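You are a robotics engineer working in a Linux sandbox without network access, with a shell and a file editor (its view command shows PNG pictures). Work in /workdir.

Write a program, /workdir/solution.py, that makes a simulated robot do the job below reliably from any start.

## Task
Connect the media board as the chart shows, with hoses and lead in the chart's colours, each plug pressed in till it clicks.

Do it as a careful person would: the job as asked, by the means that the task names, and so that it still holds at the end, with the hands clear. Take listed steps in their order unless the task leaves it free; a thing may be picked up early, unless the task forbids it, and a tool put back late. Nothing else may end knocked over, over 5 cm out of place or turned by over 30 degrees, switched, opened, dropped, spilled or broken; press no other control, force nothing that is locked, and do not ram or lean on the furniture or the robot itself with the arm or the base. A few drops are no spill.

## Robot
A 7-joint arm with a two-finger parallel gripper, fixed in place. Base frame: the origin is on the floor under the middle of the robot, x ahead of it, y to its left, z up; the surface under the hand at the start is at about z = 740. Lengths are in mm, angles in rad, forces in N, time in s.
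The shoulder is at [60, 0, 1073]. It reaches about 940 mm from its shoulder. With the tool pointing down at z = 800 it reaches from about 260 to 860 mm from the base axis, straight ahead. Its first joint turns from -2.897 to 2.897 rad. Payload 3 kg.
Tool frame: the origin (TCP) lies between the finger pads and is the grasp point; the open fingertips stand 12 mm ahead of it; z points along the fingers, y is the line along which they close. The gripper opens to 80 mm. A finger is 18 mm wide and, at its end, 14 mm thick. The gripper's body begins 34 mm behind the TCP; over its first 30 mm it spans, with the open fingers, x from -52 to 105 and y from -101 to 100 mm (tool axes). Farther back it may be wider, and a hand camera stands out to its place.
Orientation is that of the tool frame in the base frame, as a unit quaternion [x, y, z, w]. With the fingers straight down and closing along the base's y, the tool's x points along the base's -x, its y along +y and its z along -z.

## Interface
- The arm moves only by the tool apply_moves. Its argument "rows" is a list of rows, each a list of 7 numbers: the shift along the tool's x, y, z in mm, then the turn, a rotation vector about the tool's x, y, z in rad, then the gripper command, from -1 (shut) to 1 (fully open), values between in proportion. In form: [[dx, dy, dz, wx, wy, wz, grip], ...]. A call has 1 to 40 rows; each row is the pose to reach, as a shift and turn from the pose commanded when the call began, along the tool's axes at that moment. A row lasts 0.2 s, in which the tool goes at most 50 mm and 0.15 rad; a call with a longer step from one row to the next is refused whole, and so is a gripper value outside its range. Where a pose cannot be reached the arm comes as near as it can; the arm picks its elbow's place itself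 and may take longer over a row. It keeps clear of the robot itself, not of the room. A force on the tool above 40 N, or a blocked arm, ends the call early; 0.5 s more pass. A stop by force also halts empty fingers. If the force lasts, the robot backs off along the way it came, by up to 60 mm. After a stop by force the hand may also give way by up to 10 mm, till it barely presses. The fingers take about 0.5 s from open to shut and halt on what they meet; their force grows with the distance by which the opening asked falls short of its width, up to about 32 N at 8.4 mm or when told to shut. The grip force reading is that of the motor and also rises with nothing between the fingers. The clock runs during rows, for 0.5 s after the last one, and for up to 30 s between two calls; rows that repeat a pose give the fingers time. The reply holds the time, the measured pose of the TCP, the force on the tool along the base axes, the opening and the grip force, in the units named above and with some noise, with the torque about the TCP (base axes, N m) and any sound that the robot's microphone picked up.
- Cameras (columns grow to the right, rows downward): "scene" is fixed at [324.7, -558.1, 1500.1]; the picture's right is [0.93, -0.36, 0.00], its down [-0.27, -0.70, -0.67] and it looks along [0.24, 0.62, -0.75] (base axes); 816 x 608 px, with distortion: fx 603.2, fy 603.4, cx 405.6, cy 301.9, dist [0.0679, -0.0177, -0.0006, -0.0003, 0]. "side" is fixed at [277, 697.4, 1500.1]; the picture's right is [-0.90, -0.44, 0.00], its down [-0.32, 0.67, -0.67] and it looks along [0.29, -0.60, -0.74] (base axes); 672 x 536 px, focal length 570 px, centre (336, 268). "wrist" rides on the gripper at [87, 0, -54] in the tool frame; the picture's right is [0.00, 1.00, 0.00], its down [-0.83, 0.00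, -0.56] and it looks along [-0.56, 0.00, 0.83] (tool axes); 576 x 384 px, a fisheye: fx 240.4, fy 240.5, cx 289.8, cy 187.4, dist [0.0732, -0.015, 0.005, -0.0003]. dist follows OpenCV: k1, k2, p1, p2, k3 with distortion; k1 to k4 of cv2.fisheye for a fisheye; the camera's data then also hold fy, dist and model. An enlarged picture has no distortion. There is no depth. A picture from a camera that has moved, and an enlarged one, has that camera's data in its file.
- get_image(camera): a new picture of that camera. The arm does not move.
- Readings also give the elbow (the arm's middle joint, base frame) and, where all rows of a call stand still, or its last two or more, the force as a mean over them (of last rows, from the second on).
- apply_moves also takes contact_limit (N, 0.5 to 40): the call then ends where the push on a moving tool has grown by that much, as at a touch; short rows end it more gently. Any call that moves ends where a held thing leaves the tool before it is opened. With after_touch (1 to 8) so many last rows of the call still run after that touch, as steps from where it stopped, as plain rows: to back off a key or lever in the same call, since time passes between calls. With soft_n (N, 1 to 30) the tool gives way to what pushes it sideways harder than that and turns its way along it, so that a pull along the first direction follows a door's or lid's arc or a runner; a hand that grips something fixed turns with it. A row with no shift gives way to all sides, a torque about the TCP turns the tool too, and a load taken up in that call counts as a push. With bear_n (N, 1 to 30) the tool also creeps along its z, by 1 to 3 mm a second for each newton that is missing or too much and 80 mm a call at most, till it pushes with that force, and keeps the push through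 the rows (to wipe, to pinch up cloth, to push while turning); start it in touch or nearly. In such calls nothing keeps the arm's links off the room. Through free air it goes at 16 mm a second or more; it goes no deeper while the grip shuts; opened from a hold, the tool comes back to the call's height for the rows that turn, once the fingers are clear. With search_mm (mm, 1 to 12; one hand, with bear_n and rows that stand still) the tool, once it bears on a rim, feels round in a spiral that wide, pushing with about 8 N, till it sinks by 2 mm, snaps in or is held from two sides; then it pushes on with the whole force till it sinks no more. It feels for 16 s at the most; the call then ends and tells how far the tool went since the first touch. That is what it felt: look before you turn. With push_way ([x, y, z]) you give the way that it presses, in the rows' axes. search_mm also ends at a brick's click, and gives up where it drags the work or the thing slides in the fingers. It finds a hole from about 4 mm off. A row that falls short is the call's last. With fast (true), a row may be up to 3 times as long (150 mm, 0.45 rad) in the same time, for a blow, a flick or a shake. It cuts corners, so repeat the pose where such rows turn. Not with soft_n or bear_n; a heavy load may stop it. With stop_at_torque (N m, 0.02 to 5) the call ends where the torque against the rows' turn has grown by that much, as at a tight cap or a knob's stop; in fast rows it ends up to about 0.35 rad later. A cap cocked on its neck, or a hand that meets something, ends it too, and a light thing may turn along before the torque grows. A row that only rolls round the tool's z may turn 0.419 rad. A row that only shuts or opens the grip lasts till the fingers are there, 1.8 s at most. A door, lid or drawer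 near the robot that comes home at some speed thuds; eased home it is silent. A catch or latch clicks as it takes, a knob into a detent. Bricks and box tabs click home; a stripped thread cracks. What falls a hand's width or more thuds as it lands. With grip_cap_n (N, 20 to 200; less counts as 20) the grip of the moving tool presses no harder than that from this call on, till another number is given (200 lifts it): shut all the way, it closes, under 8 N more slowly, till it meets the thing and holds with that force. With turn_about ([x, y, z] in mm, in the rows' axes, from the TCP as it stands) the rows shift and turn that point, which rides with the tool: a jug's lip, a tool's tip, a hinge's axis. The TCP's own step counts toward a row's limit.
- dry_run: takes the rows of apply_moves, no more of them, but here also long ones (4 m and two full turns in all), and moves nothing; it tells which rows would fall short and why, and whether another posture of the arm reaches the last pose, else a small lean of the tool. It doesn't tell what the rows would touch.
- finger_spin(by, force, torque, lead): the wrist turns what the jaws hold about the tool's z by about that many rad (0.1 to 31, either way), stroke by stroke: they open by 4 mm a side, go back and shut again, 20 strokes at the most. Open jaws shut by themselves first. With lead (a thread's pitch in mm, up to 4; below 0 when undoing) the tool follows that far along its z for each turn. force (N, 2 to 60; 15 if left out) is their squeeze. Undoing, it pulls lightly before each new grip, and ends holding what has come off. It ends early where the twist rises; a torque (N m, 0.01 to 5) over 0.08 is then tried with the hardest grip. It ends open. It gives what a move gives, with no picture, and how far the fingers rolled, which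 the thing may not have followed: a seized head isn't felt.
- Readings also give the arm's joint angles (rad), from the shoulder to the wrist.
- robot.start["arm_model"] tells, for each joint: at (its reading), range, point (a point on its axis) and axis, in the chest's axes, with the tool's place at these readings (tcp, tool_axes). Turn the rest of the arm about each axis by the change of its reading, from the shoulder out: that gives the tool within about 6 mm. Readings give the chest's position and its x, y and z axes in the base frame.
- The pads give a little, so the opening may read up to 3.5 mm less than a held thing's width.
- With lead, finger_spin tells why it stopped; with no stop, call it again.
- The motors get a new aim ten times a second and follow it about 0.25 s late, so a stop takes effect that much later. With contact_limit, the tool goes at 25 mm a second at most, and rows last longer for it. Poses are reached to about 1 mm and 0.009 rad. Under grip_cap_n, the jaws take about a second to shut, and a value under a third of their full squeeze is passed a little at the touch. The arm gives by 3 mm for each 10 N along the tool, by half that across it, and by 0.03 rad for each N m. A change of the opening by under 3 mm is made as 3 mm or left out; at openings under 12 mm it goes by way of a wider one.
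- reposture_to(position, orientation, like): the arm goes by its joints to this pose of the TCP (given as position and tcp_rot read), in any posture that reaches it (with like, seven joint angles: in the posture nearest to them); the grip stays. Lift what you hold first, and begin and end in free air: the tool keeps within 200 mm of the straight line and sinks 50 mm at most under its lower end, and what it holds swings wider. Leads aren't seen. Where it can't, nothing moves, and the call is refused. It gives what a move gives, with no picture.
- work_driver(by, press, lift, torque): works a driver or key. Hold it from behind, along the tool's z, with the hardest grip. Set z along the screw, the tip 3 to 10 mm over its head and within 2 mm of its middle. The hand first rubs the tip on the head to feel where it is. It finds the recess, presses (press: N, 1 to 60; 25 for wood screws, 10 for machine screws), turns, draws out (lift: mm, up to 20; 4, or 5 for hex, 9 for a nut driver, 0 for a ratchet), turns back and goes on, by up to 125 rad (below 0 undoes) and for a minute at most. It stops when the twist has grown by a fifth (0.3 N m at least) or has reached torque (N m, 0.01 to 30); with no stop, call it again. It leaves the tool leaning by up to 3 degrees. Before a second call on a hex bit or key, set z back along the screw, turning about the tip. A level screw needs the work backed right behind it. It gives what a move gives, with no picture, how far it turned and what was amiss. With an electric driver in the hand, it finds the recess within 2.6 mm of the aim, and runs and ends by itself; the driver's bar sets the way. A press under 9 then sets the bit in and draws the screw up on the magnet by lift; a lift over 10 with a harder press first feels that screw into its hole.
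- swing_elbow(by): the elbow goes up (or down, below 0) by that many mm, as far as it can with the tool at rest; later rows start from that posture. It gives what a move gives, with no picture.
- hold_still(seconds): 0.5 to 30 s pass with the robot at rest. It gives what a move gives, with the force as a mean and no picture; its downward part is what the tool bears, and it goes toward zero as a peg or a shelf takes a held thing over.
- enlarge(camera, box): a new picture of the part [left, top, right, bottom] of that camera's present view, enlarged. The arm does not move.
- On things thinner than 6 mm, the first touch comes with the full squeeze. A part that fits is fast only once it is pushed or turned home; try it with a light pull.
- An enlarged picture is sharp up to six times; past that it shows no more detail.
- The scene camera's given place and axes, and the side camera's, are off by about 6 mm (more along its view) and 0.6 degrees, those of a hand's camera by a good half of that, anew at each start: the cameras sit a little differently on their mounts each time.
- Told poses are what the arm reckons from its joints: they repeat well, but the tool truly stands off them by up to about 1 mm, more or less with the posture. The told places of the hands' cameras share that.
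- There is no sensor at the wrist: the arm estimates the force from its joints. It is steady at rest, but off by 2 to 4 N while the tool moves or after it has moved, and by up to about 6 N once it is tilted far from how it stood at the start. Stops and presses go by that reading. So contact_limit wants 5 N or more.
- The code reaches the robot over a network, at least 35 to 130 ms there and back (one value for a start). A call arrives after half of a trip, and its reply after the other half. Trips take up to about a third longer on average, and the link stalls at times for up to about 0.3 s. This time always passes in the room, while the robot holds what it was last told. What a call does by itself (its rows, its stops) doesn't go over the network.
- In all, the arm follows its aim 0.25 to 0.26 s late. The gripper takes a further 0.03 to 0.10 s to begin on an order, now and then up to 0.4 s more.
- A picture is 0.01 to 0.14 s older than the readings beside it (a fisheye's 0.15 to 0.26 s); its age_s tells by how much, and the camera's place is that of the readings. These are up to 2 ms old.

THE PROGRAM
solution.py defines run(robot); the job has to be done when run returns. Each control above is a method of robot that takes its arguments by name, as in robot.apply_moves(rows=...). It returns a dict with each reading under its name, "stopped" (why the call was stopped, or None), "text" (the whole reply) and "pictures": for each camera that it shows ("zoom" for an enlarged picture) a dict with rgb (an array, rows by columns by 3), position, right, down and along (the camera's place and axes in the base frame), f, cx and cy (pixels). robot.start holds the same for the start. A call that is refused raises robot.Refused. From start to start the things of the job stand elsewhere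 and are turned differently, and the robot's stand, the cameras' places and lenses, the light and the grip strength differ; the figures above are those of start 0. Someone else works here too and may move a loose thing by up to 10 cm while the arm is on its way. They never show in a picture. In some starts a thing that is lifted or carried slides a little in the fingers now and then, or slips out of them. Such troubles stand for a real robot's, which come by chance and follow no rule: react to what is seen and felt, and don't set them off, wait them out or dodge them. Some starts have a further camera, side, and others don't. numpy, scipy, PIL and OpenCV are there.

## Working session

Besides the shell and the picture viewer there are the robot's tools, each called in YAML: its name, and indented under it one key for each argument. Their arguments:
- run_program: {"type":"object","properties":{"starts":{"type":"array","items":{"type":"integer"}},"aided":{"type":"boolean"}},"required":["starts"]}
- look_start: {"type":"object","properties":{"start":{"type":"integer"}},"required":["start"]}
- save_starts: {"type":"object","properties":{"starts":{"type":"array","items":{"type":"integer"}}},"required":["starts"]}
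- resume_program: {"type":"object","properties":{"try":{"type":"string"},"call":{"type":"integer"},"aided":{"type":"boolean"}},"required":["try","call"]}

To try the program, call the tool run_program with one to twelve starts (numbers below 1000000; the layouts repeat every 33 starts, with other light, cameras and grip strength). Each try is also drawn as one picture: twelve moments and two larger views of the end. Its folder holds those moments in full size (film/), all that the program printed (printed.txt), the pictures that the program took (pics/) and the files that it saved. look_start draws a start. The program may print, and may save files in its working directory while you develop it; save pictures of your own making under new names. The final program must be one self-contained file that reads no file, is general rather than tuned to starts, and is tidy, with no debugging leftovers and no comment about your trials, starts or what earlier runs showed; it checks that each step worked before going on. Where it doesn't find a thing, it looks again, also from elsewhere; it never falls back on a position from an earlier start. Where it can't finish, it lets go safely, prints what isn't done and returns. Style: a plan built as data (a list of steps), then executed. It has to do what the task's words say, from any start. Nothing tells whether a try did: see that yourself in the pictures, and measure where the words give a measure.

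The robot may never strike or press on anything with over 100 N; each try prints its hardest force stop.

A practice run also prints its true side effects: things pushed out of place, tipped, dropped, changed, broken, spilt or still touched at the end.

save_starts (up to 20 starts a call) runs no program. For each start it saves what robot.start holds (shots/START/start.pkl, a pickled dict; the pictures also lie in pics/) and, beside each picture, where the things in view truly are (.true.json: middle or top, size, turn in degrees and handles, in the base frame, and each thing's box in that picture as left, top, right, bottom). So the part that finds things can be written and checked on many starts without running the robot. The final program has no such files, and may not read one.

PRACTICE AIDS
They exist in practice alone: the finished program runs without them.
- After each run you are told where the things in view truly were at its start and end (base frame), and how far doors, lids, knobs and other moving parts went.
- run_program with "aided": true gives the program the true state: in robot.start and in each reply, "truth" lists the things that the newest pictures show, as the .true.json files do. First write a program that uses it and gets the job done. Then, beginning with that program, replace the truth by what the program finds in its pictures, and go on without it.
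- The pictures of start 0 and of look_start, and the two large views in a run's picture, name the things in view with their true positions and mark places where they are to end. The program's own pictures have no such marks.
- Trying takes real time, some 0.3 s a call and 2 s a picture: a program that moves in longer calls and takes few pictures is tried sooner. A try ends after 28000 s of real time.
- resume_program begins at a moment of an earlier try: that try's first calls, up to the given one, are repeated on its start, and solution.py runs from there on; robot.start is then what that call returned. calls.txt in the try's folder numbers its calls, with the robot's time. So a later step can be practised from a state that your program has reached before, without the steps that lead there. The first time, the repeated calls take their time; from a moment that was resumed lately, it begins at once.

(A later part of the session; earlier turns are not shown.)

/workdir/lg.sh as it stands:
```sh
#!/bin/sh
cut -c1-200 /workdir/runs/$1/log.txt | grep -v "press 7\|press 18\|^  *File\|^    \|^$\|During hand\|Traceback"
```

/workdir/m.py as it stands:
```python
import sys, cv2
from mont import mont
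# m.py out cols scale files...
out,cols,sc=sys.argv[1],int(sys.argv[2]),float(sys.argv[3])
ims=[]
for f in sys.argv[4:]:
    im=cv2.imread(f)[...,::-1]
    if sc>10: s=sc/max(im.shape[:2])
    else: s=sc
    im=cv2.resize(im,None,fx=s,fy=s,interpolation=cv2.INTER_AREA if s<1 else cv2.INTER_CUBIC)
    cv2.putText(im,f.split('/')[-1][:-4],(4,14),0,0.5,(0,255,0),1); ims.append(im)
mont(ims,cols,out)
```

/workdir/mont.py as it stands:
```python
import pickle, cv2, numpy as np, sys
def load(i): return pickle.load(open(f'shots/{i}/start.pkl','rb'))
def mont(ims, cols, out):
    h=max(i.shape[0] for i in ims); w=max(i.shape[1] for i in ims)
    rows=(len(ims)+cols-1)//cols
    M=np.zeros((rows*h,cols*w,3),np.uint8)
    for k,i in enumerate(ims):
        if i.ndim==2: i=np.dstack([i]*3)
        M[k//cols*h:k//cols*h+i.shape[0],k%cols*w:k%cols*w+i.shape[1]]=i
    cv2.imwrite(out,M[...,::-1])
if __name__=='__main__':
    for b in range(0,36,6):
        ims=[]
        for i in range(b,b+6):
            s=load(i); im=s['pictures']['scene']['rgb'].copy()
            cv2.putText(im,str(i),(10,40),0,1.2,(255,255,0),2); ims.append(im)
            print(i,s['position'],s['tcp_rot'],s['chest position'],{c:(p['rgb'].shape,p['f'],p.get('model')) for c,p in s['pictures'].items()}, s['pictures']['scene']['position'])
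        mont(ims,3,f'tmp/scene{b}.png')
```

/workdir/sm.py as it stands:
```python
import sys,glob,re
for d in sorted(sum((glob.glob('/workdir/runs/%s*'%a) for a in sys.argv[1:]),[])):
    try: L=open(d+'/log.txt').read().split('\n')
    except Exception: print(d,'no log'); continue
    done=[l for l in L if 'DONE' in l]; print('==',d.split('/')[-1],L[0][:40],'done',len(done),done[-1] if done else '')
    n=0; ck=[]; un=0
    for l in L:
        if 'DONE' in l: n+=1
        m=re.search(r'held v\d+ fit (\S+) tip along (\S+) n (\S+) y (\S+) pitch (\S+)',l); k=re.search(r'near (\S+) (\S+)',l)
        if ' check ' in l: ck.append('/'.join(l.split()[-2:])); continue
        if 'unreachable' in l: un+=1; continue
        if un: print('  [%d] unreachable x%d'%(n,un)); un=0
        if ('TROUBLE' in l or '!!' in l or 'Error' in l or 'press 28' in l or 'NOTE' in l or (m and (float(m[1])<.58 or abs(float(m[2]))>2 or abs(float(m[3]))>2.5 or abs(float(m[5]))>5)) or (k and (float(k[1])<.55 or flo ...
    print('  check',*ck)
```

run_program:
  starts: [1,2,5,11,12,17]

```text
start 1: the program ran to its end; ended at 54 s after 51 calls; force stops 0; side effects: none; picture: runs/024_start1/film.png
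truly, at the start (base frame, mm): blue hose middle [440.0, -113.0, 744.0]; blue hose plug middle [426.0, 36.0, 747.0], turned -176.0 degrees; blue hose plug middle [454.0, -262.0, 747.0], turned -177.0 degrees; blue hose middle [550.0, 349.0, 744.0]; blue hose plug middle [557.0, 498.0, 747.0], turned 177.0 degrees; blue hose plug middle [544.0, 199.0, 747.0], turned 176.0 degrees; red hose middle [451.0, 339.0, 744.0]; red hose plug middle [443.0, 489.0, 747.0], turned -175.0 degrees; red hose plug middle [459.0, 190.0, 747.0], turned -176.0 degrees; red hose middle [529.0, -57.0, 745.0]; red hose plug middle [536.0, 93.0, 747.0], turned 171.0 degrees; red hose plug middle [518.0, -206.0, 748.0], turned -96.0 degrees; yellow hose middle [501.0, 327.0, 744.0]; yellow hose plug middle [496.0, 476.0, 747.0], turned -178.0 degrees; yellow hose plug middle [506.0, 177.0, 747.0], turned -178.0 degrees; yellow hose middle [515.0, -141.0, 744.0]
truly, at the end (base frame, mm): blue hose middle [440.0, -113.0, 744.0]; blue hose plug middle [426.0, 36.0, 747.0], turned -176.0 degrees; blue hose plug middle [454.0, -262.0, 747.0], turned -177.0 degrees; blue hose middle [680.0, 336.0, 779.0]; blue hose plug middle [822.0, 353.0, 756.0], turned 75.0 degrees; blue hose plug middle [538.0, 313.0, 750.0], turned -65.0 degrees; red hose middle [451.0, 339.0, 744.0]; red hose plug middle [443.0, 489.0, 747.0], turned -175.0 degrees; red hose plug middle [459.0, 190.0, 747.0], turned -176.0 degrees; red hose middle [529.0, -57.0, 745.0]; red hose plug middle [536.0, 93.0, 747.0], turned 171.0 degrees; red hose plug middle [518.0, -206.0, 748.0], turned -96.0 degrees; yellow hose middle [496.0, 326.0, 744.0]; yellow hose plug middle [496.0, 476.0, 747.0], turned 172.0 degrees; yellow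 hose plug middle [506.0, 177.0, 747.0], turned -177.0 degrees; yellow hose middle [515.0, -141.0, 744.0]
filter in: a move ended early (out of reach).
While putting a plug down: a move ended early (out of reach).
filter in: a move ended early (out of reach).
filter in: a move ended early (out of reach).
filter in: a move ended early (out of reach).
filter in: a move ended early (out of reach).

start 2: the program ran to its end; ended at 549 s after 437 calls; force stops 0; side effects: mb blue1 b is still touched; picture: runs/024_start2/film.png
truly, at the start (base frame, mm): blue hose middle [540.0, -29.0, 744.0]; blue hose plug middle [529.0, 120.0, 747.0], turned 179.0 degrees; blue hose plug middle [545.0, -179.0, 747.0], turned 172.0 degrees; blue hose middle [685.0, 326.0, 744.0]; blue hose plug middle [736.0, 467.0, 747.0], turned 154.0 degrees; blue hose plug middle [637.0, 185.0, 747.0], turned 155.0 degrees; red hose middle [539.0, 340.0, 744.0]; red hose plug middle [542.0, 489.0, 747.0], turned -179.0 degrees; red hose plug middle [536.0, 190.0, 747.0], turned -180.0 degrees; red hose middle [607.0, -40.0, 744.0]; red hose plug middle [648.0, 104.0, 747.0], turned 164.0 degrees; red hose plug middle [564.0, -183.0, 747.0], turned 163.0 degrees; yellow hose middle [594.0, 345.0, 744.0]; yellow hose plug middle [600.0, 495.0, 747.0], turned 178.0 degrees; yellow hose plug middle [588.0, 196.0, 747.0], turned 178.0 degrees; yellow hose middle [677.0, -140.0, 745.0]
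truly, at the end (base frame, mm): blue hose middle [848.0, 257.0, 879.0]; blue hose plug middle [848.0, 188.0, 803.0], turned 53.0 degrees; blue hose plug middle [848.0, 318.0, 803.0], turned -154.0 degrees; blue hose middle [641.0, 241.0, 756.0]; blue hose plug middle [692.0, 381.0, 747.0], turned 174.0 degrees; blue hose plug middle [584.0, 104.0, 774.0], turned 137.0 degrees; red hose middle [803.0, 243.0, 875.0]; red hose plug middle [795.0, 162.0, 803.0], turned 68.0 degrees; red hose plug middle [807.0, 318.0, 803.0], turned -138.0 degrees; red hose middle [607.0, -40.0, 744.0]; red hose plug middle [648.0, 104.0, 747.0], turned 164.0 degrees; red hose plug middle [564.0, -183.0, 747.0], turned 163.0 degrees; yellow hose middle [741.0, 255.0, 879.0]; yellow hose plug middle [742.0, 188.0, 803.0], turned 45.0 degrees; yellow hose plug middle [737.0, 318.0, 803.0], turned -133.0 degrees; yellow hose middle [645.0, -174.0, 744.0]
switch sig: its plug had to be drawn clear first.
torch cold: its plug had to be drawn clear first.
torch cold: its plug had to be drawn clear first.
torch cold: its plug had to be drawn clear first.
torch cold: its plug had to be drawn clear first.

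start 5: the program ran to its end; ended at 58 s after 51 calls; force stops 0; side effects: none; picture: runs/024_start5/film.png
truly, at the start (base frame, mm): blue hose middle [458.0, -178.0, 744.0]; blue hose plug middle [458.0, -29.0, 747.0], turned 179.0 degrees; blue hose plug middle [459.0, -328.0, 747.0], turned 178.0 degrees; blue hose middle [578.0, 221.0, 744.0]; blue hose plug middle [612.0, 367.0, 747.0], turned 166.0 degrees; blue hose plug middle [544.0, 75.0, 747.0], turned 165.0 degrees; red hose middle [447.0, 224.0, 744.0]; red hose plug middle [443.0, 373.0, 747.0], turned -177.0 degrees; red hose plug middle [450.0, 74.0, 747.0], turned -178.0 degrees; red hose middle [534.0, -188.0, 744.0]; red hose plug middle [533.0, -39.0, 747.0], turned -177.0 degrees; red hose plug middle [536.0, -338.0, 747.0], turned -178.0 degrees; yellow hose middle [489.0, 258.0, 744.0]; yellow hose plug middle [496.0, 408.0, 747.0], turned 178.0 degrees; yellow hose plug middle [482.0, 109.0, 747.0], turned 177.0 degrees; yellow hose middle [496.0, -159.0, 744.0]
truly, at the end (base frame, mm): blue hose middle [458.0, -178.0, 744.0]; blue hose plug middle [458.0, -29.0, 747.0], turned 179.0 degrees; blue hose middle [653.0, 223.0, 785.0]; blue hose plug middle [797.0, 204.0, 786.0], turned 79.0 degrees; blue hose plug middle [510.0, 210.0, 750.0], turned -80.0 degrees; red hose middle [447.0, 224.0, 744.0]; red hose plug middle [443.0, 373.0, 747.0], turned -177.0 degrees; red hose plug middle [450.0, 74.0, 747.0], turned -178.0 degrees; red hose middle [534.0, -188.0, 744.0]; red hose plug middle [533.0, -39.0, 747.0], turned -177.0 degrees; yellow hose middle [482.0, 259.0, 744.0]; yellow hose plug middle [496.0, 407.0, 747.0], turned 166.0 degrees; yellow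 hose plug middle [481.0, 109.0, 747.0], turned 180.0 degrees; yellow hose middle [496.0, -159.0, 744.0]; yellow hose plug middle [494.0, -9.0, 747.0], turned -179.0 degrees; black signal lead middle [593.0, -154.0, 744.0]
filter in: a move ended early (out of reach).
While putting a plug down: a move ended early (out of reach).
filter in: a move ended early (out of reach).
filter in: a move ended early (out of reach).
filter in: a move ended early (out of reach).
filter in: a move ended early (out of reach).

start 11: the program ran to its end; ended at 689 s after 533 calls; force stops 0; side effects: none; picture: runs/024_start11/film.png
truly, at the start (base frame, mm): blue hose middle [537.0, -25.0, 744.0]; blue hose plug middle [530.0, 124.0, 747.0], turned -178.0 degrees; blue hose plug middle [543.0, -175.0, 747.0], turned -179.0 degrees; blue hose middle [645.0, 353.0, 744.0]; blue hose plug middle [642.0, 502.0, 747.0], turned -180.0 degrees; blue hose plug middle [648.0, 203.0, 747.0], turned 179.0 degrees; red hose middle [544.0, 347.0, 744.0]; red hose plug middle [539.0, 497.0, 747.0], turned -176.0 degrees; red hose plug middle [548.0, 198.0, 747.0], turned -177.0 degrees; red hose middle [636.0, -55.0, 744.0]; red hose plug middle [626.0, 94.0, 747.0], turned -174.0 degrees; red hose plug middle [646.0, -205.0, 747.0], turned -175.0 degrees; yellow hose middle [581.0, 370.0, 744.0]; yellow hose plug middle [576.0, 520.0, 747.0], turned -178.0 degrees; yellow hose plug middle [585.0, 221.0, 747.0], turned -178.0 degrees; yellow hose middle [578.0, -10.0, 744.0]
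truly, at the end (base frame, mm): blue hose middle [850.0, 82.0, 879.0]; blue hose plug middle [848.0, 12.0, 803.0], turned 62.0 degrees; blue hose plug middle [848.0, 143.0, 803.0], turned -101.0 degrees; blue hose middle [849.0, 307.0, 879.0]; blue hose plug middle [848.0, 238.0, 803.0], turned 52.0 degrees; blue hose plug middle [848.0, 368.0, 803.0], turned -147.0 degrees; red hose middle [804.0, 294.0, 875.0]; red hose plug middle [795.0, 212.0, 803.0], turned 67.0 degrees; red hose plug middle [807.0, 368.0, 803.0], turned -140.0 degrees; red hose middle [761.0, 73.0, 879.0]; red hose plug middle [742.0, 12.0, 803.0], turned 119.0 degrees; red hose plug middle [795.0, 118.0, 803.0], turned -140.0 degrees; yellow hose middle [742.0, 305.0, 879.0]; yellow hose plug middle [742.0, 238.0, 803.0], turned 45.0 degrees; yellow hose plug middle [737.0, 368.0, 803.0], turned -134.0 degrees; yellow hose middle [770.0, 79.0, 877.0]
supply cold: the plug did not click.
supply alarm: its plug had to be drawn clear first.
torch cold: a move ended early (stopped in row 4: the force on the tool changed by as much as was asked; the commanded pose now lies on the row's line, as far along as the tool got).
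torch cold: a move ended early (stopped in row 4: the force on the tool changed by as much as was asked; the commanded pose now lies on the row's line, as far along as the tool got).

start 12: the program ran to its end; ended at 539 s after 400 calls; force stops 0; side effects: none; picture: runs/024_start12/film.png
truly, at the start (base frame, mm): blue hose middle [452.0, -32.0, 744.0]; blue hose plug middle [442.0, 117.0, 747.0], turned -177.0 degrees; blue hose plug middle [462.0, -181.0, 747.0], turned -178.0 degrees; blue hose middle [547.0, 408.0, 744.0]; blue hose plug middle [532.0, 557.0, 747.0], turned -175.0 degrees; blue hose plug middle [561.0, 259.0, 747.0], turned -176.0 degrees; red hose middle [435.0, 446.0, 744.0]; red hose plug middle [423.0, 595.0, 747.0], turned -173.0 degrees; red hose plug middle [448.0, 297.0, 747.0], turned -174.0 degrees; red hose middle [527.0, 43.0, 744.0]; red hose plug middle [521.0, 192.0, 747.0], turned -176.0 degrees; red hose plug middle [532.0, -107.0, 747.0], turned -177.0 degrees; yellow hose middle [496.0, 461.0, 744.0]; yellow hose plug middle [487.0, 610.0, 747.0], turned -176.0 degrees; yellow hose plug middle [506.0, 312.0, 747.0], turned -176.0 degrees; yellow hose middle [490.0, 40.0, 744.0]
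truly, at the end (base frame, mm): blue hose middle [750.0, 131.0, 879.0]; blue hose plug middle [748.0, 192.0, 803.0], turned 74.0 degrees; blue hose plug middle [748.0, 62.0, 803.0], turned -117.0 degrees; blue hose middle [750.0, 357.0, 879.0]; blue hose plug middle [748.0, 288.0, 803.0], turned 49.0 degrees; blue hose plug middle [748.0, 418.0, 803.0], turned -146.0 degrees; red hose middle [704.0, 343.0, 875.0]; red hose plug middle [695.0, 262.0, 803.0], turned 67.0 degrees; red hose plug middle [707.0, 418.0, 803.0], turned -142.0 degrees; red hose middle [661.0, 123.0, 878.0]; red hose plug middle [642.0, 62.0, 803.0], turned 128.0 degrees; red hose plug middle [695.0, 168.0, 803.0], turned -140.0 degrees; yellow hose middle [641.0, 356.0, 879.0]; yellow hose plug middle [637.0, 418.0, 803.0], turned 48.0 degrees; yellow hose plug middle [642.0, 288.0, 803.0], turned -135.0 degrees; yellow hose middle [669.0, 127.0, 877.0]

start 17: the program ran to its end; ended at 693 s after 545 calls; force stops 0; side effects: none; picture: runs/024_start17/film.png
truly, at the start (base frame, mm): blue hose middle [484.0, 11.0, 744.0]; blue hose plug middle [473.0, 160.0, 747.0], turned -177.0 degrees; blue hose plug middle [494.0, -138.0, 747.0], turned -178.0 degrees; blue hose middle [614.0, 401.0, 744.0]; blue hose plug middle [590.0, 548.0, 747.0], turned -172.0 degrees; blue hose plug middle [637.0, 253.0, 747.0], turned -173.0 degrees; red hose middle [509.0, 375.0, 744.0]; red hose plug middle [518.0, 525.0, 747.0], turned 179.0 degrees; red hose plug middle [499.0, 226.0, 747.0], turned 178.0 degrees; red hose middle [598.0, 122.0, 744.0]; red hose plug middle [587.0, 271.0, 747.0], turned -177.0 degrees; red hose plug middle [605.0, -28.0, 747.0], turned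 -180.0 degrees; yellow hose middle [532.0, 456.0, 744.0]; yellow hose plug middle [547.0, 605.0, 747.0], turned 175.0 degrees; yellow hose plug middle [516.0, 307.0, 747.0], turned 174.0 degrees; yellow hose middle [550.0, 14.0, 744.0]
truly, at the end (base frame, mm): blue hose middle [798.0, 130.0, 879.0]; blue hose plug middle [798.0, 192.0, 803.0], turned 76.0 degrees; blue hose plug middle [798.0, 62.0, 803.0], turned -117.0 degrees; blue hose middle [799.0, 357.0, 879.0]; blue hose plug middle [798.0, 288.0, 803.0], turned 53.0 degrees; blue hose plug middle [798.0, 418.0, 803.0], turned -146.0 degrees; red hose middle [752.0, 344.0, 874.0]; red hose plug middle [757.0, 418.0, 803.0], turned 41.0 degrees; red hose plug middle [745.0, 262.0, 803.0], turned -110.0 degrees; red hose middle [713.0, 121.0, 880.0]; red hose plug middle [692.0, 62.0, 803.0], turned 108.0 degrees; red hose plug middle [745.0, 168.0, 803.0], turned -139.0 degrees; yellow hose middle [711.0, 125.0, 876.0]; yellow hose plug middle [745.0, 62.0, 803.0], turned 58.0 degrees; yellow hose plug middle [691.0, 192.0, 803.0], turned -116.0 degrees; yellow hose middle [691.0, 355.0, 879.0]
switch in: its plug had to be drawn clear first.
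switch in: its plug had to be drawn clear first.
```

```bash
cd /workdir; python3 sm.py 024
```

```text
== 024_start1  22.2 board [694.9 140.4 740.3] [-0.9 -2 done 0 
  [0]    !! 43.3 apply_moves None ['out of reach, approached as far as the arm can: row 22 (row 22: joint 7 at its end (1 is at the shoulder); short by 12.0
  [0]  43.3 TROUBLE filter in a move ended early (out of reach) 14.1
  [0]    !! 44.2 apply_moves None ['out of reach, approached as far as the arm can: row 1 (row 1: joint 7 at its end (1 is at the shoulder); short by 13.0 m
  [0]    !! 45.1 apply_moves None ['heard: thud']
  [0]    !! 47.2 apply_moves None ['out of reach, approached as far as the arm can: row 1 (row 1: joint 7 at its end (1 is at the shoulder); short by 8.0 mm
  [0]  47.2 TROUBLE filter in a move ended early (out of reach) 80.0
  [0]    !! 49.5 apply_moves None ['out of reach, approached as far as the arm can: row 1 (row 1: joint 7 at its end (1 is at the shoulder); short by 8.0 mm
  [0]  49.5 TROUBLE filter in a move ended early (out of reach) 80.0
  [0]    !! 51.9 apply_moves None ['out of reach, approached as far as the arm can: row 1 (row 1: joint 7 at its end (1 is at the shoulder); short by 8.0 mm
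  [0]  51.9 TROUBLE filter in a move ended early (out of reach) 80.0
  [0]    !! 54.3 apply_moves None ['out of reach, approached as far as the arm can: row 1 (row 1: joint 7 at its end (1 is at the shoulder); short by 8.0 mm
  [0]  54.3 TROUBLE filter in a move ended early (out of reach) 80.0
  [0]     self.note('TROUBLE', step.socket, trouble, self.arm.gap)
  [0]     if _TR[0]>=MAXTR: raise RuntimeError('enough')
  [0] RuntimeError: enough
  check
== 024_start11  22.7 board [795.4 191.6 740.2] [0.4 1.9 done 14 680.5 DONE valve out wall 782 call 524
  [0]  65.0  press 28 [ 0.3  0.5 -9.3] [-4.9  1.3 31.4] 13.9 []
  [0]  76.8  press 28 [-0.1  0.8 -8.1] [-7.4  3.4 32.4] 13.9 []
  [0]  90.1  press 28 [ -0.4   0.5 -13.5] [-7.6  1.  25.5] 13.9 ['heard: snap']
  [1] 111.6  held v16 fit 0.60 tip along 1.5 n -1.6 y 0.1 pitch -5.5 gap 14.8 [ 0.7  1.2 -0.4  1.  -0.3  0.5  1.2]
  [1] 120.0  press 28 [ 1.3  0.8 -9.4] [-5.3 -5.  27.6] 14.6 []
  [1] 131.8  press 28 [  1.4   0.6 -10.4] [-4.9 -6.4 27.8] 14.8 []
  [1] 135.3  held v18 fit 0.65 tip along -1.1 n -5.5 y -0.2 pitch -5.6 gap 14.6 [ 0.7  1.2 -0.4  1.  -0.3  0.5  1.2]
  [1] 144.4 TROUBLE supply cold the plug did not click 14.6
  [3] 245.7  press 28 [-0.1  1.9 -9.6] [-7.2 -2.8 30.1] 13.9 []
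  [5] 324.5 TROUBLE supply alarm its plug had to be drawn clear first 14.6
  [8]    !! 442.1 apply_moves stopped in row 4: the force on the tool changed by as much as was asked; the commanded pose now lies on the row's line, as far
  [8] 442.1 TROUBLE torch cold a move ended early (stopped in row 4: the force on the tool changed by as much as was asked; the commanded pose now lies on t
  [8]    !! 457.5 apply_moves stopped in row 4: the force on the tool changed by as much as was asked; the commanded pose now lies on the row's line, as far
  [8] 457.5 TROUBLE torch cold a move ended early (stopped in row 4: the force on the tool changed by as much as was asked; the commanded pose now lies on t
  [9] 533.6  press 28 [ 1.1  1.8 -8.4] [-3.8  3.9 31.4] 13.9 []
  [12] 644.9  held v81 fit 0.67 tip along 0.3 n -3.4 y 0.1 pitch -9.7 gap 14.5 [-0.7  0.8  0.8  2.   0.4  0.  -1.4]
  check 0.38/-2.0 0.4/-1.5 0.41/-2.5 0.53/1.0 0.47/-2.5 0.59/-2.0 0.35/0.0 0.36/-2.0 0.45/-1.5 0.35/0.0 0.45/0.0 0.38/-1.5 0.64/-1.5 0.56/-0.5
== 024_start12  22.5 board [694.5 239.2 740.1] [2.  2.6 done 14 527.3 DONE valve out wall 612 call 390
  [1]  83.8  held v14 fit 0.64 tip along -0.1 n 3.0 y 0.4 pitch -1.6 gap 14.0 [ 0.9  1.  -0.4  1.4 -0.6  0.5  1.5]
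  [6] unreachable x7
  [6] 283.9  held v41 fit 0.62 tip along 0.4 n -2.7 y -0.4 pitch -1.8 gap 13.9 [ 0.7  0.6 -0.2  2.   2.1  0.3 -2.2]
  [11] 459.9  held v61 fit 0.66 tip along 2.4 n -4.3 y -0.6 pitch -6.0 gap 13.9 [-0.3  0.6  0.4  2.   1.2  0.5 -2.2]
  [13] 517.1  held v69 fit 0.69 tip along -0.3 n 2.9 y 0.5 pitch 1.3 gap 14.0 [ 0.4  0.6 -0.   2.4  0.1 -0.5  0. ]
  check 0.37/-1.5 0.32/1.0 0.41/-1.0 0.51/-0.5 0.48/-0.5 0.59/2.0 0.39/-3.0 0.3/-2.5 0.53/-2.5 0.41/-1.0 0.38/-2.0 0.39/-1.5 0.61/-1.5 0.52/-2.5
== 024_start17  22.2 board [745.1 239.  740.3] [-0.4  2 done 14 681.9 DONE valve out wall 805 call 535
  [0]  64.8  press 28 [ 0.8  0.6 -9.9] [-6.1  3.6 31.8] 13.8 []
  [0]  77.1  press 28 [ 0.9  0.8 -8.9] [-5.  -0.4 31.4] 13.8 []
  [6] unreachable x7
  [6] unreachable x7
  [10] 454.9 TROUBLE switch in its plug had to be drawn clear first 13.8
  [10] 499.1 TROUBLE switch in its plug had to be drawn clear first 13.8
  [11] unreachable x7
  [12] 643.1  held v106 fit 0.59 tip along 2.6 n -3.1 y 0.5 pitch -4.1 gap 14.6 [-0.8  0.8  0.8  2.2 -0.3 -0.1 -0.7]
  check 0.31/-2.5 0.38/-1.5 0.38/0.0 0.56/-0.5 0.48/-3.0 0.54/-2.0 0.39/-1.5 0.34/-3.0 0.52/-2.5 0.36/1.0 0.39/-2.5 0.45/0.5 0.63/-0.5 0.53/-1.5
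== 024_start2  23.0 board [794.2 139.4 739.9] [1.4 0.8 done 8 368.8 DONE supply gas wall 394 call 272
  [4] 210.1 near 0.72 66 92 90
  [4] 217.1 TROUBLE switch sig its plug had to be drawn clear first 14.1
  [5] 288.9  held v49 fit 0.67 tip along -0.9 n -0.4 y -1.1 pitch -8.2 gap 13.8 [ 0.8  0.9 -0.4  1.5 -0.7  0.4  1.5]
  [8] unreachable x1
  [8] 403.6 near 0.64 51 70 90
  [8] 410.2 TROUBLE torch cold its plug had to be drawn clear first 13.8
  [8] unreachable x1
  [8] 449.8 near 0.66 51 71 90
  [8] 456.3 TROUBLE torch cold its plug had to be drawn clear first 13.6
  [8] unreachable x4
  [8] 502.2 TROUBLE torch cold its plug had to be drawn clear first 13.8
  [8] unreachable x4
  [8] 548.4 TROUBLE torch cold its plug had to be drawn clear first 13.8
  [8]     self.note('TROUBLE', step.socket, trouble, self.arm.gap)
  [8]     if _TR[0]>=MAXTR: raise RuntimeError('enough')
  [8] RuntimeError: enough
  check
== 024_start5  22.4 board [695.5  40.4 740.2] [ 0.9 -0 done 0 
  [0]    !! 46.6 apply_moves None ['out of reach, approached as far as the arm can: row 22 (row 22: joint 7 at its end (1 is at the shoulder); short by 6.0 
  [0]  46.6 TROUBLE filter in a move ended early (out of reach) 14.0
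  [0]    !! 48.2 apply_moves None ['out of reach, approached as far as the arm can: row 1 (row 1: joint 7 at its end (1 is at the shoulder); short by 14.0 m
  [0]    !! 50.8 apply_moves None ['out of reach, approached as far as the arm can: row 1 (row 1: joint 7 at its end (1 is at the shoulder); short by 8.0 mm
  [0]  50.8 TROUBLE filter in a move ended early (out of reach) 79.6
  [0]    !! 53.3 apply_moves None ['out of reach, approached as far as the arm can: row 1 (row 1: joint 7 at its end (1 is at the shoulder); short by 8.0 mm
  [0]  53.3 TROUBLE filter in a move ended early (out of reach) 79.6
  [0]    !! 55.8 apply_moves None ['out of reach, approached as far as the arm can: row 1 (row 1: joint 7 at its end (1 is at the shoulder); short by 8.0 mm
  [0]  55.8 TROUBLE filter in a move ended early (out of reach) 79.6
  [0]    !! 58.2 apply_moves None ['out of reach, approached as far as the arm can: row 1 (row 1: joint 7 at its end (1 is at the shoulder); short by 8.0 mm
  [0]  58.2 TROUBLE filter in a move ended early (out of reach) 79.6
  [0]     self.note('TROUBLE', step.socket, trouble, self.arm.gap)
  [0]     if _TR[0]>=MAXTR: raise RuntimeError('enough')
  [0] RuntimeError: enough
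  check
```

```bash
cd /workdir && grep -h "press\|held\|seat\|DONE" runs/024_start11/log.txt | cut -c1-130 | head -64;  grep -h "press\|held\|seat\|DONE" runs/024_start17/log.txt | cut -c1-130 | head -22; grep -h "down\|near" runs/024_start[15]/log.txt
```

```text
 56.6  held v10 fit 0.68 tip along -0.1 n 1.6 y -0.8 pitch 1.4 gap 13.9 [-0.4  1.4  1.   1.3 -0.8  0.4 -0.5]
 56.6 seat 53 [-1.2 -1.6] [7.4 3.7] inf
 60.0  press 7 [-0.1  0.6 -3.5] [0.8 0.  5.6] 13.9 []
 61.5  press 18 [-0.2  0.5 -7.6] [-3.6 -0.8 19.5] 13.9 []
 62.7  press 22 [ 0.1  0.3 -8.4] [-5.2 -0.6 24.4] 13.9 []
 63.8  press 25 [ 0.2  0.5 -8.9] [-6.4 -0.2 28. ] 13.9 []
 65.0  press 28 [ 0.3  0.5 -9.3] [-4.9  1.3 31.4] 13.9 []
 68.5  held v11 fit 0.66 tip along -0.8 n -0.5 y 0.7 pitch -0.3 gap 13.9 [-0.5  1.4  1.   1.3 -0.8  0.4 -0.5]
 68.5 seat 53 [-2.4 -3.2] [6.4 6.2] inf
 71.8  press 7 [-0.1  1.5 -3.4] [0.3 4.5 8.1] 13.9 []
 73.4  press 18 [-0.4  1.  -6.6] [-2.8  3.5 20.7] 13.9 []
 74.5  press 22 [-0.3  1.  -7.2] [-4.8  3.2 24.7] 13.9 []
 75.7  press 25 [-0.2  0.9 -7.6] [-6.4  3.4 29.2] 13.9 []
 76.8  press 28 [-0.1  0.8 -8.1] [-7.4  3.4 32.4] 13.9 []
 80.9  held v12 fit 0.65 tip along -0.2 n 0.1 y 0.1 pitch 0.4 gap 13.9 [-0.4  1.4  1.   1.3 -0.8  0.4 -0.5]
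 80.9 seat 53 [-1.2 -1.6] [6.1 3.1] inf
 85.1  press 7 [-0.   1.  -3.4] [-2.4  1.2  6.2] 13.9 []
 86.7  press 18 [-0.3  0.9 -7.3] [-6.   0.9 19. ] 13.9 []
 87.8  press 22 [-0.1  0.6 -8.1] [-7.6  0.9 23.9] 13.9 []
 89.0  press 25 [-0.2  0.8 -8.8] [-8.7  1.1 28.1] 13.9 []
 90.1  press 28 [ -0.4   0.5 -13.5] [-7.6  1.  25.5] 13.9 ['heard: snap']
 93.8 DONE filter in wall 109 call 69
111.6  held v16 fit 0.60 tip along 1.5 n -1.6 y 0.1 pitch -5.5 gap 14.8 [ 0.7  1.2 -0.4  1.  -0.3  0.5  1.2]
111.6 seat -15 [-3.9  1. ] [7.5 5.7] inf
115.0  press 7 [ 0.7  0.3 -4. ] [-0.6 -1.6  6. ] 14.6 []
116.5  press 18 [ 0.5  0.4 -8.6] [-2.4 -2.  14.3] 14.6 []
117.7  press 22 [ 0.7  0.7 -9.1] [-4.5 -3.6 19.5] 14.6 []
118.8  press 25 [ 1.1  0.9 -9.1] [-5.7 -4.7 24.1] 14.6 []
120.0  press 28 [ 1.3  0.8 -9.4] [-5.3 -5.  27.6] 14.6 []
123.5  held v17 fit 0.60 tip along -0.5 n -0.5 y -0.7 pitch 0.0 gap 14.6 [ 0.7  1.2 -0.4  1.  -0.3  0.5  1.2]
123.5 seat -15 [-3.9  1. ] [6.5 5.4] inf
126.8  press 7 [ 0.1  0.4 -4. ] [-0.3  0.1  8. ] 14.6 []
128.4  press 18 [ 0.1  0.3 -8. ] [-1.8 -0.8 17.9] 14.6 []
129.5  press 22 [ 0.4  0.4 -8.4] [-2.9 -2.  22.1] 14.6 []
130.7  press 25 [ 0.8  0.5 -8.6] [-3.1 -4.3 26.8] 14.6 []
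131.8  press 28 [  1.4   0.6 -10.4] [-4.9 -6.4 27.8] 14.8 []
135.3  held v18 fit 0.65 tip along -1.1 n -5.5 y -0.2 pitch -5.6 gap 14.6 [ 0.7  1.2 -0.4  1.  -0.3  0.5  1.2]
135.3 seat 21 [-0.  0.] [4.  4.9] inf
139.7  press 7 [ 0.5 -0.2 -1.6] [0.3 0.1 9. ] 14.6 []
141.3  press 18 [ 1.5  0.3 -2. ] [-0.7 -1.2 23.8] 14.6 []
168.4  held v22 fit 0.69 tip along -0.2 n 0.5 y -0.7 pitch -2.9 gap 13.9 [ 0.8  1.3 -0.5  1.  -0.1  0.5  1.1]
168.4 seat -15 [-1.9  0.5] [6.7 5.1] inf
171.8  press 7 [ 0.1  0.1 -4. ] [-0.3  0.7  4.9] 13.9 []
173.3  press 18 [-0.   0.2 -8.9] [-5.4 -2.3 13.6] 13.9 []
174.4  press 22 [  0.2   0.2 -13.9] [-4.7 -2.8 14. ] 13.9 ['heard: snap']
178.0 DONE supply cold wall 203 call 143
210.4  held v26 fit 0.67 tip along -0.3 n 0.0 y 0.4 pitch 0.3 gap 13.9 [-0.4  1.1  0.8  1.6  0.   0.4 -1.3]
210.4 seat 67 [0. 0.] [6.5 8.5] 41.0
213.8  press 7 [-0.4  0.8 -3.8] [-2.7  1.2  5.7] 13.9 []
215.3  press 18 [-0.8  0.7 -8.6] [-4.6  1.4 18.1] 13.9 []
216.5  press 22 [ -0.7   0.9 -12.7] [-6.2  0.5 20.1] 13.9 ['heard: snap']
219.9 DONE switch out wall 246 call 169
237.2  held v30 fit 0.60 tip along -0.8 n -0.3 y 1.1 pitch -1.2 gap 13.9 [ 0.9  1.1 -0.6  1.3  0.1  0.2  0.8]
237.2 seat -5 [-0.  0.] [ 5.7 22. ] 38.0
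240.7  press 7 [-0.8  1.2 -3.8] [-1.6  1.   6.2] 13.9 []
242.2  press 18 [-0.4  1.4 -8. ] [-3.1  0.4 16.4] 13.9 []
243.4  press 22 [-0.3  1.7 -9.1] [-5.  -0.9 21.3] 13.9 []
244.5  press 25 [-0.3  1.7 -9.5] [-6.  -1.8 25.4] 13.9 []
245.7  press 28 [-0.1  1.9 -9.6] [-7.2 -2.8 30.1] 13.9 []
249.2  held v31 fit 0.63 tip along -0.3 n -0.9 y -1.1 pitch -2.0 gap 13.9 [ 0.9  1.1 -0.6  1.3  0.1  0.3  0.8]
249.2 seat -5 [-0.  0.] [ 5.2 22. ] 38.0
252.6  press 7 [-0.2  0.7 -4.3] [-2.1  1.1  5.4] 13.9 []
254.1  press 18 [-0.5  0.6 -8.7] [-5.1 -0.7 16.4] 13.9 []
255.2  press 22 [-0.1  0.4 -9.4] [-6.4 -1.9 20.6] 13.9 []
 56.0  held v10 fit 0.67 tip along 0.6 n 1.4 y -0.3 pitch 0.8 gap 13.8 [-0.2  1.1  0.7  1.6 -0.1  0.1 -0.8]
 56.0 seat 53 [-1.2 -1.6] [7.7 3.3] inf
 59.6  press 7 [ 0.8  0.5 -4. ] [2.4 0.6 6. ] 13.8 []
 61.2  press 18 [ 0.8  0.5 -8.2] [-5.8  1.1 18. ] 13.8 []
 62.4  press 22 [ 0.6  0.9 -8.9] [-3.8  2.2 22.4] 13.8 []
 63.6  press 25 [ 0.8  1.  -9.4] [-4.5  3.9 26.7] 13.8 []
 64.8  press 28 [ 0.8  0.6 -9.9] [-6.1  3.6 31.8] 13.8 []
 68.3  held v11 fit 0.68 tip along -0.2 n -0.4 y -0.2 pitch -0.8 gap 13.8 [-0.2  1.1  0.7  1.6 -0.2  0.1 -0.8]
 68.3 seat 53 [-2.4 -3.2] [7.7 5.2] inf
 72.0  press 7 [ 0.3  0.8 -4. ] [2.1 2.8 7.1] 13.8 []
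 73.5  press 18 [ 0.5  0.9 -7.1] [-2.9  1.2 18.5] 13.8 []
 74.7  press 22 [ 0.6  0.7 -7.9] [-5.1  0.8 24.8] 13.8 []
 75.9  press 25 [ 0.8  0.7 -8.3] [-5.9  0.8 28.4] 13.8 []
 77.1  press 28 [ 0.9  0.8 -8.9] [-5.  -0.4 31.4] 13.8 []
 80.5  held v12 fit 0.65 tip along -0.3 n 0.4 y 0.2 pitch 0.8 gap 13.8 [-0.2  1.   0.7  1.6 -0.2  0.1 -0.8]
 80.5 seat 53 [-1.2 -1.6] [7.4 2.9] inf
 84.0  press 7 [ 0.4  0.4 -4.4] [1.2 4.1 6.1] 13.8 []
 85.6  press 18 [ 0.3  0.3 -9.3] [-4.5  0.5 17.9] 13.8 []
 86.8  press 22 [  0.7   0.5 -13.4] [-2.5  0.5 17.2] 13.8 ['heard: snap']
 90.8 DONE filter in wall 103 call 67
108.9  held v16 fit 0.64 tip along 0.1 n 1.1 y -0.2 pitch -2.7 gap 14.0 [ 1.   1.2 -0.7  1.1  0.   0.5  1.1]
108.9 seat -15 [-1.9  0.5] [7.4 6. ] inf
 33.5 near 0.67 10 -93 43
 37.0  down err [-0.3 -0.4  0.2] [-4.9 -0.2 -0.3] [] [0.6 0.9 0.1 1.7 1.6 0.5 0.8]
 33.7 near 0.68 24 -102 46
 37.4  down err [-0.2 -0.6  0.9] [1.2 3.  7.4] [] [-0.3  1.1  0.9  1.9  1.  -0.2  0.8]
```

```bash
cd /workdir && python3 -c "
import cv2
im=cv2.imread('runs/024_start11/crops.png'); print(im.shape); cv2.imwrite('tmp/a.png',im[:600])"
```

```text
(1400, 1800, 3)
```

View /workdir/tmp/a.png

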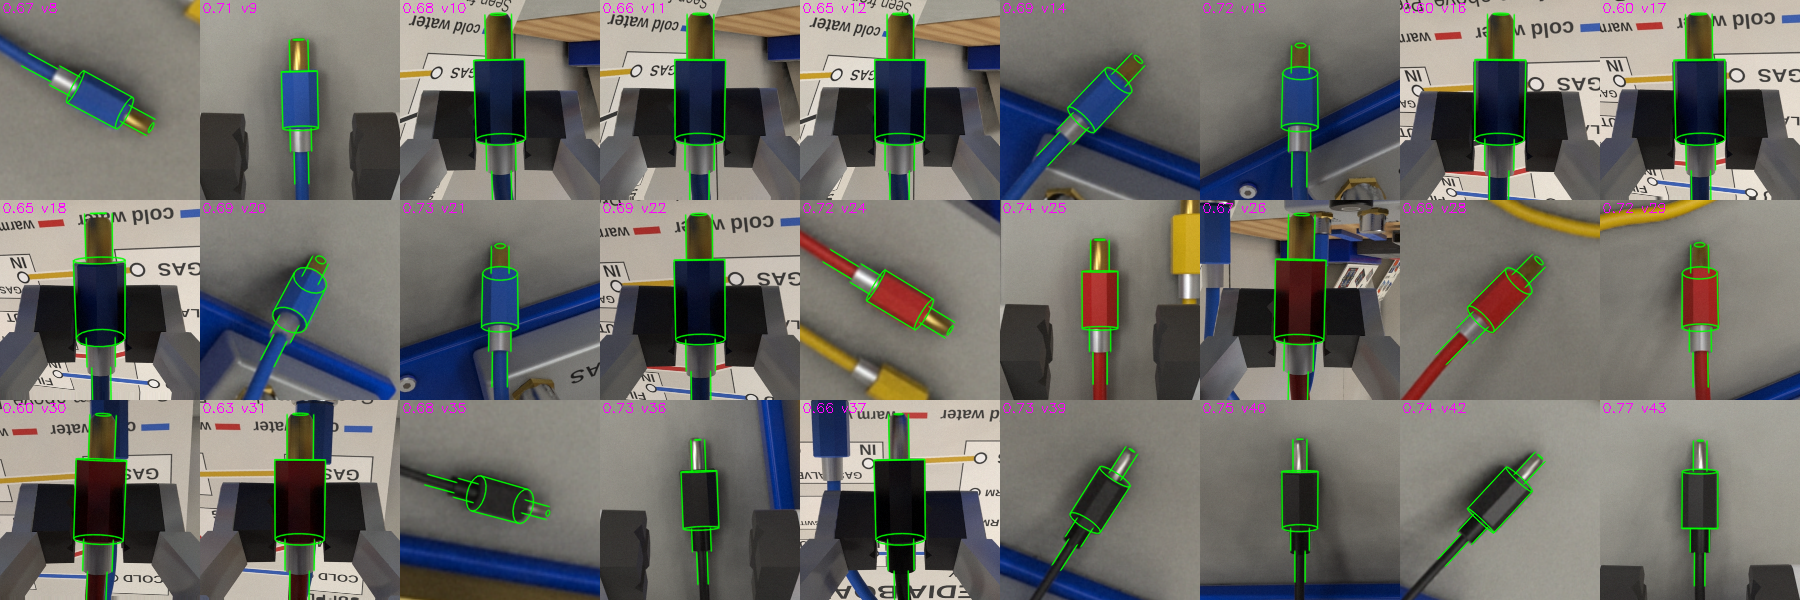

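```bash
cd /workdir && ./lg.sh 024_start2 | grep -v "unw\|press\|seat\|held\|down err" | cut -c1-150 | awk '$1<40 || ($1>165 && $1<245) || ($1>369 && $1<510)'; echo; ./lg.sh 024_start17 | grep -v "unw\|press\|seat\|held\|down err" | cut -c1-150| awk '($1>415 && $1<520)'; python3 m.py tmp/a.png 3 620 runs/024_start2/t0[1235].png runs/024_start17/t01.png runs/024_start11/t03.png
```

```text
 23.0 board [794.2 139.4 739.9] [1.4 0.8 3.1]
 28.9  plugs blue [7, 8] 0.62 [-59.9 324.9   7.2] 66 -2
 28.9 costs []
 33.7  plugs blue [9, 10] 0.69 [-266.1  -22.4    8.5] 92 -5 | 0.62 [-158.1   45.8    6.6] -110 1 | 0.38 [ -82.2 -134.5    9.2] -155 1 | 0.37 [ -92.4 -
 33.7 costs [9, 11, 12, 14, 14, 15]
 38.7  plugs blue [9, 10, 11] 0.73 [-265.6  -22.1    6.6] 94 1
 38.7 near 0.7 9 -87 43
172.8 DONE supply warm wall 185 call 125
177.6  plugs black [25, 26] 
177.6 costs []
182.2  plugs black [27, 28] 0.66 [-111.6  -41.5    7.4] 91 -2 | 0.51 [-105.3 -144.8    5.9] 80 -11 | 0.48 [-108.1 -126.1    8.9] 70 -16 | 0.47 [-120.9
182.2 costs []
188.8  plugs black [29, 30] 0.65 [ -96.  -336.2    6.9] -87 0 | 0.48 [-105.3 -322.9   19.1] 13 -45 | 0.48 [-117.2 -166.3   17.5] 34 -38 | 0.46 [-102.3
188.8 costs [95]
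195.3  plugs black [31, 32] 0.44 [-30.8 177.3  43.6] -172 0
195.3 costs []
200.1  plugs black [33, 34] 0.59 [-16.   21.5  43.9] -74 -11 | 0.52 [ -7.  -24.9  44.2] 99 -5 | 0.51 [ 27.2 -35.5  24.4] -92 -24 | 0.50 [ -4.1 -52.1  
200.1 costs []
204.9  plugs black [35, 36] 0.76 [ -95.6 -336.4    7.2] -87 0 | 0.43 [ -95.  -323.3    6.8] 80 -4 | 0.37 [ -96.2 -320.3   25.3] 31 -78
204.9 costs [96]
210.1  plugs black [29, 30, 37] 0.70 [ -96. -336.    7.] -86 -1
210.1 near 0.72 66 92 90
217.1 TROUBLE switch sig its plug had to be drawn clear first 14.1
228.5  plugs black [38, 39] 
228.5 costs []
233.2  plugs black [40, 41] 0.65 [-111.9  -85.4    7.5] 76 -2 | 0.46 [-123.7  -93.1   21.1] -28 -48 | 0.45 [-122.2 -107.     8.4] -101 -9 | 0.42 [-123
233.2 costs []
238.0  plugs black [42, 43] 0.73 [-188.5 -367.2    9. ] -114 -3 | 0.46 [-190.8 -350.3   22.8] 19 -59 | 0.45 [-139.4 -171.6   19.2] 41 -41
238.0 costs [20, 23, 26, 26, 27, 27]
242.8  plugs black [42, 43, 44] 0.75 [-188.  -367.8    8. ] -115 -1
242.8 near 0.7 20 66 43
376.2  plugs blue [58, 59] 
376.2 costs []
380.9  plugs blue [60, 61] 0.61 [-157.7   45.7    6.8] -109 1
380.9 costs []
385.5  plugs blue [62, 63] 0.61 [-61.  324.3   8.8] 67 -2
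385.5 costs []
389.8  plugs blue [64, 65] 0.69 [-60.1 324.8   7.6] 67 -2 | 0.51 [ 51.4 178.   63.8] -17 -89 | 0.34 [-24.4 151.2  39.8] 17 -77 | 0.32 [ 21.4 156.6  53
389.8 costs []
394.4  plugs blue [66, 67] 0.43 [-34.1 155.5  25.6] 8 -22 | 0.41 [-11.5 145.   38.8] -171 -65 | 0.37 [-25.3  68.8  38.4] -139 1 | 0.37 [-38.8  72.1  5
394.4 costs []
399.3  plugs blue [68, 69] 0.36 [ -74.9 -153.1   36.9] 51 -65 | 0.31 [  37.4 -154.4   35.9] -138 8
399.3 costs []
399.3  unreachable 12 would fall short: row 8, 9, 10, 11 (row 8: joint 7 at its end (1 is at the shoulder); short by 13.0 mm and 0.908 rad; another po
403.6  plugs blue [60, 61, 70] 0.65 [-158.1   45.6    7.3] -108 0
403.6 near 0.64 51 70 90
410.2 TROUBLE torch cold its plug had to be drawn clear first 13.8
421.7  plugs blue [71, 72] 
421.7 costs []
426.5  plugs blue [73, 74] 0.62 [-160.6   26.6    7.4] -109 1
426.5 costs []
431.2  plugs blue [75, 76] 0.62 [-68.4 307.8   7.7] 69 -3
431.2 costs []
435.6  plugs blue [77, 78] 0.69 [-67.4 308.3   6.2] 70 -2 | 0.47 [ 45.4 180.3  66.3] 158 -73 | 0.43 [ 60.3 176.4  55.9] 162 -41 | 0.38 [ -5.2 150.2  3
435.6 costs []
440.2  plugs blue [79, 80] 0.41 [-33.8 153.5  27.1] 13 -24 | 0.40 [ -7.5 152.5  29.3] -137 -32 | 0.39 [57.7 81.6 25.5] 84 -29 | 0.37 [-45.5 124.   55.
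440.2 costs []
445.3  plugs blue [81, 82] 0.38 [ -75.8 -151.8   36.9] 61 -63 | 0.31 [  48.9 -145.4   36. ] -108 10
445.3 costs []
445.3  unreachable 12 would fall short: row 8, 9, 10, 11 (row 8: joint 7 at its end (1 is at the shoulder); short by 10.0 mm and 0.873 rad; another po
449.8  plugs blue [73, 74, 83] 0.67 [-160.6   26.7    7.3] -109 1
449.8 near 0.66 51 71 90
456.3 TROUBLE torch cold its plug had to be drawn clear first 13.6
467.4  plugs blue [84, 85] 
467.4 costs []
472.1  plugs blue [86, 87] 0.63 [-189.9    5.4    7.1] -115 0
472.1 costs [15, 18, 18]
472.1  unreachable 25 would fall short: row 9, 10 (row 9: the arm is stretched; short by 69.0 mm and 0.0 rad; another posture of the arm reaches the l
472.1  unreachable 25 would fall short: row 9, 10 (row 9: the arm is stretched; short by 69.0 mm and 0.0 rad; another posture of the arm reaches the l
472.1  unreachable 25 would fall short: row 9, 10 (row 9: the arm is stretched; short by 69.0 mm and 0.0 rad; another posture of the arm reaches the l
472.1  unreachable 25 would fall short: row 9, 10 (row 9: the arm is stretched; short by 69.0 mm and 0.0 rad; another posture of the arm reaches the l
477.5  plugs blue [88, 89] 0.65 [-78.1 279.6   7. ] 67 -3
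477.5 costs []
481.9  plugs blue [90, 91] 0.70 [-77.9 280.1   6.8] 68 -2 | 0.50 [ 52.5 177.6  64.2] -10 -89 | 0.37 [-85.  262.3  37.2] 69 -13 | 0.35 [-23.9 150.8  39
481.9 costs []
486.6  plugs blue [92, 93] 0.41 [-33.3 155.6  25.6] 7 -18 | 0.40 [ -6.8 154.8  28.3] -136 -30 | 0.38 [-41.3 135.5  44.5] 13 -4 | 0.37 [-26.6  68.   38
486.6 costs []
491.6  plugs blue [94, 95] 0.33 [ -64.7 -151.2   40.5] 26 -71 | 0.28 [  44.4 -152.9   34.1] -135 14
491.6 costs []
495.9  plugs blue [86, 87, 96] 0.66 [-189.4    5.7    6.6] -113 -2
495.9 near 0.64 26 65 65
502.2 TROUBLE torch cold its plug had to be drawn clear first 13.8

421.5  plugs red [55, 56] 0.70 [-140.5 -266.1    8.1] -90 2
421.5 costs []
426.8  plugs red [57, 58] 0.71 [-158.6   29.6    7.4] 94 1
426.8 costs []
431.3  plugs red [59, 60] 
431.3 costs []
435.4  plugs red [61, 62] 0.35 [  6.9 177.9  60.1] -6 -57
435.4 costs []
439.8  plugs red [63, 64] 0.54 [-0.8 21.  63.5] -112 -89
439.8 costs []
444.1  plugs red [65, 66] 
444.1 costs []
448.4  plugs red [55, 56, 67] 0.72 [-139.8 -266.     7.1] -89 2
448.4 near 0.67 29 88 65
454.9 TROUBLE switch in its plug had to be drawn clear first 13.8
466.1  plugs red [68, 69] 0.70 [-151.5 -286.5    8.3] -91 -2
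466.1 costs []
471.4  plugs red [70, 71] 0.71 [-155.4    9.2    6.8] 94 0
471.4 costs []
476.1  plugs red [72, 73] 
476.1 costs []
480.1  plugs red [74, 75] 0.33 [  8.9 177.1  58.2] 23 -46
480.1 costs []
484.3  plugs red [76, 77] 0.53 [-0.9 21.1 63.5] -29 -89
484.3 costs []
488.5  plugs red [78, 79] 
488.5 costs []
492.9  plugs red [68, 69, 80] 0.72 [-150.5 -286.5    7. ] -92 0
492.9 near 0.68 29 87 65
499.1 TROUBLE switch in its plug had to be drawn clear first 13.8
510.8  plugs red [81, 82] 0.68 [-151.3 -307.1    9. ] -88 -3
510.8 costs [43, 45]
516.1  plugs red [83, 84] 0.72 [-155.3  -11.     7.2] 91 0
516.1 costs []
```

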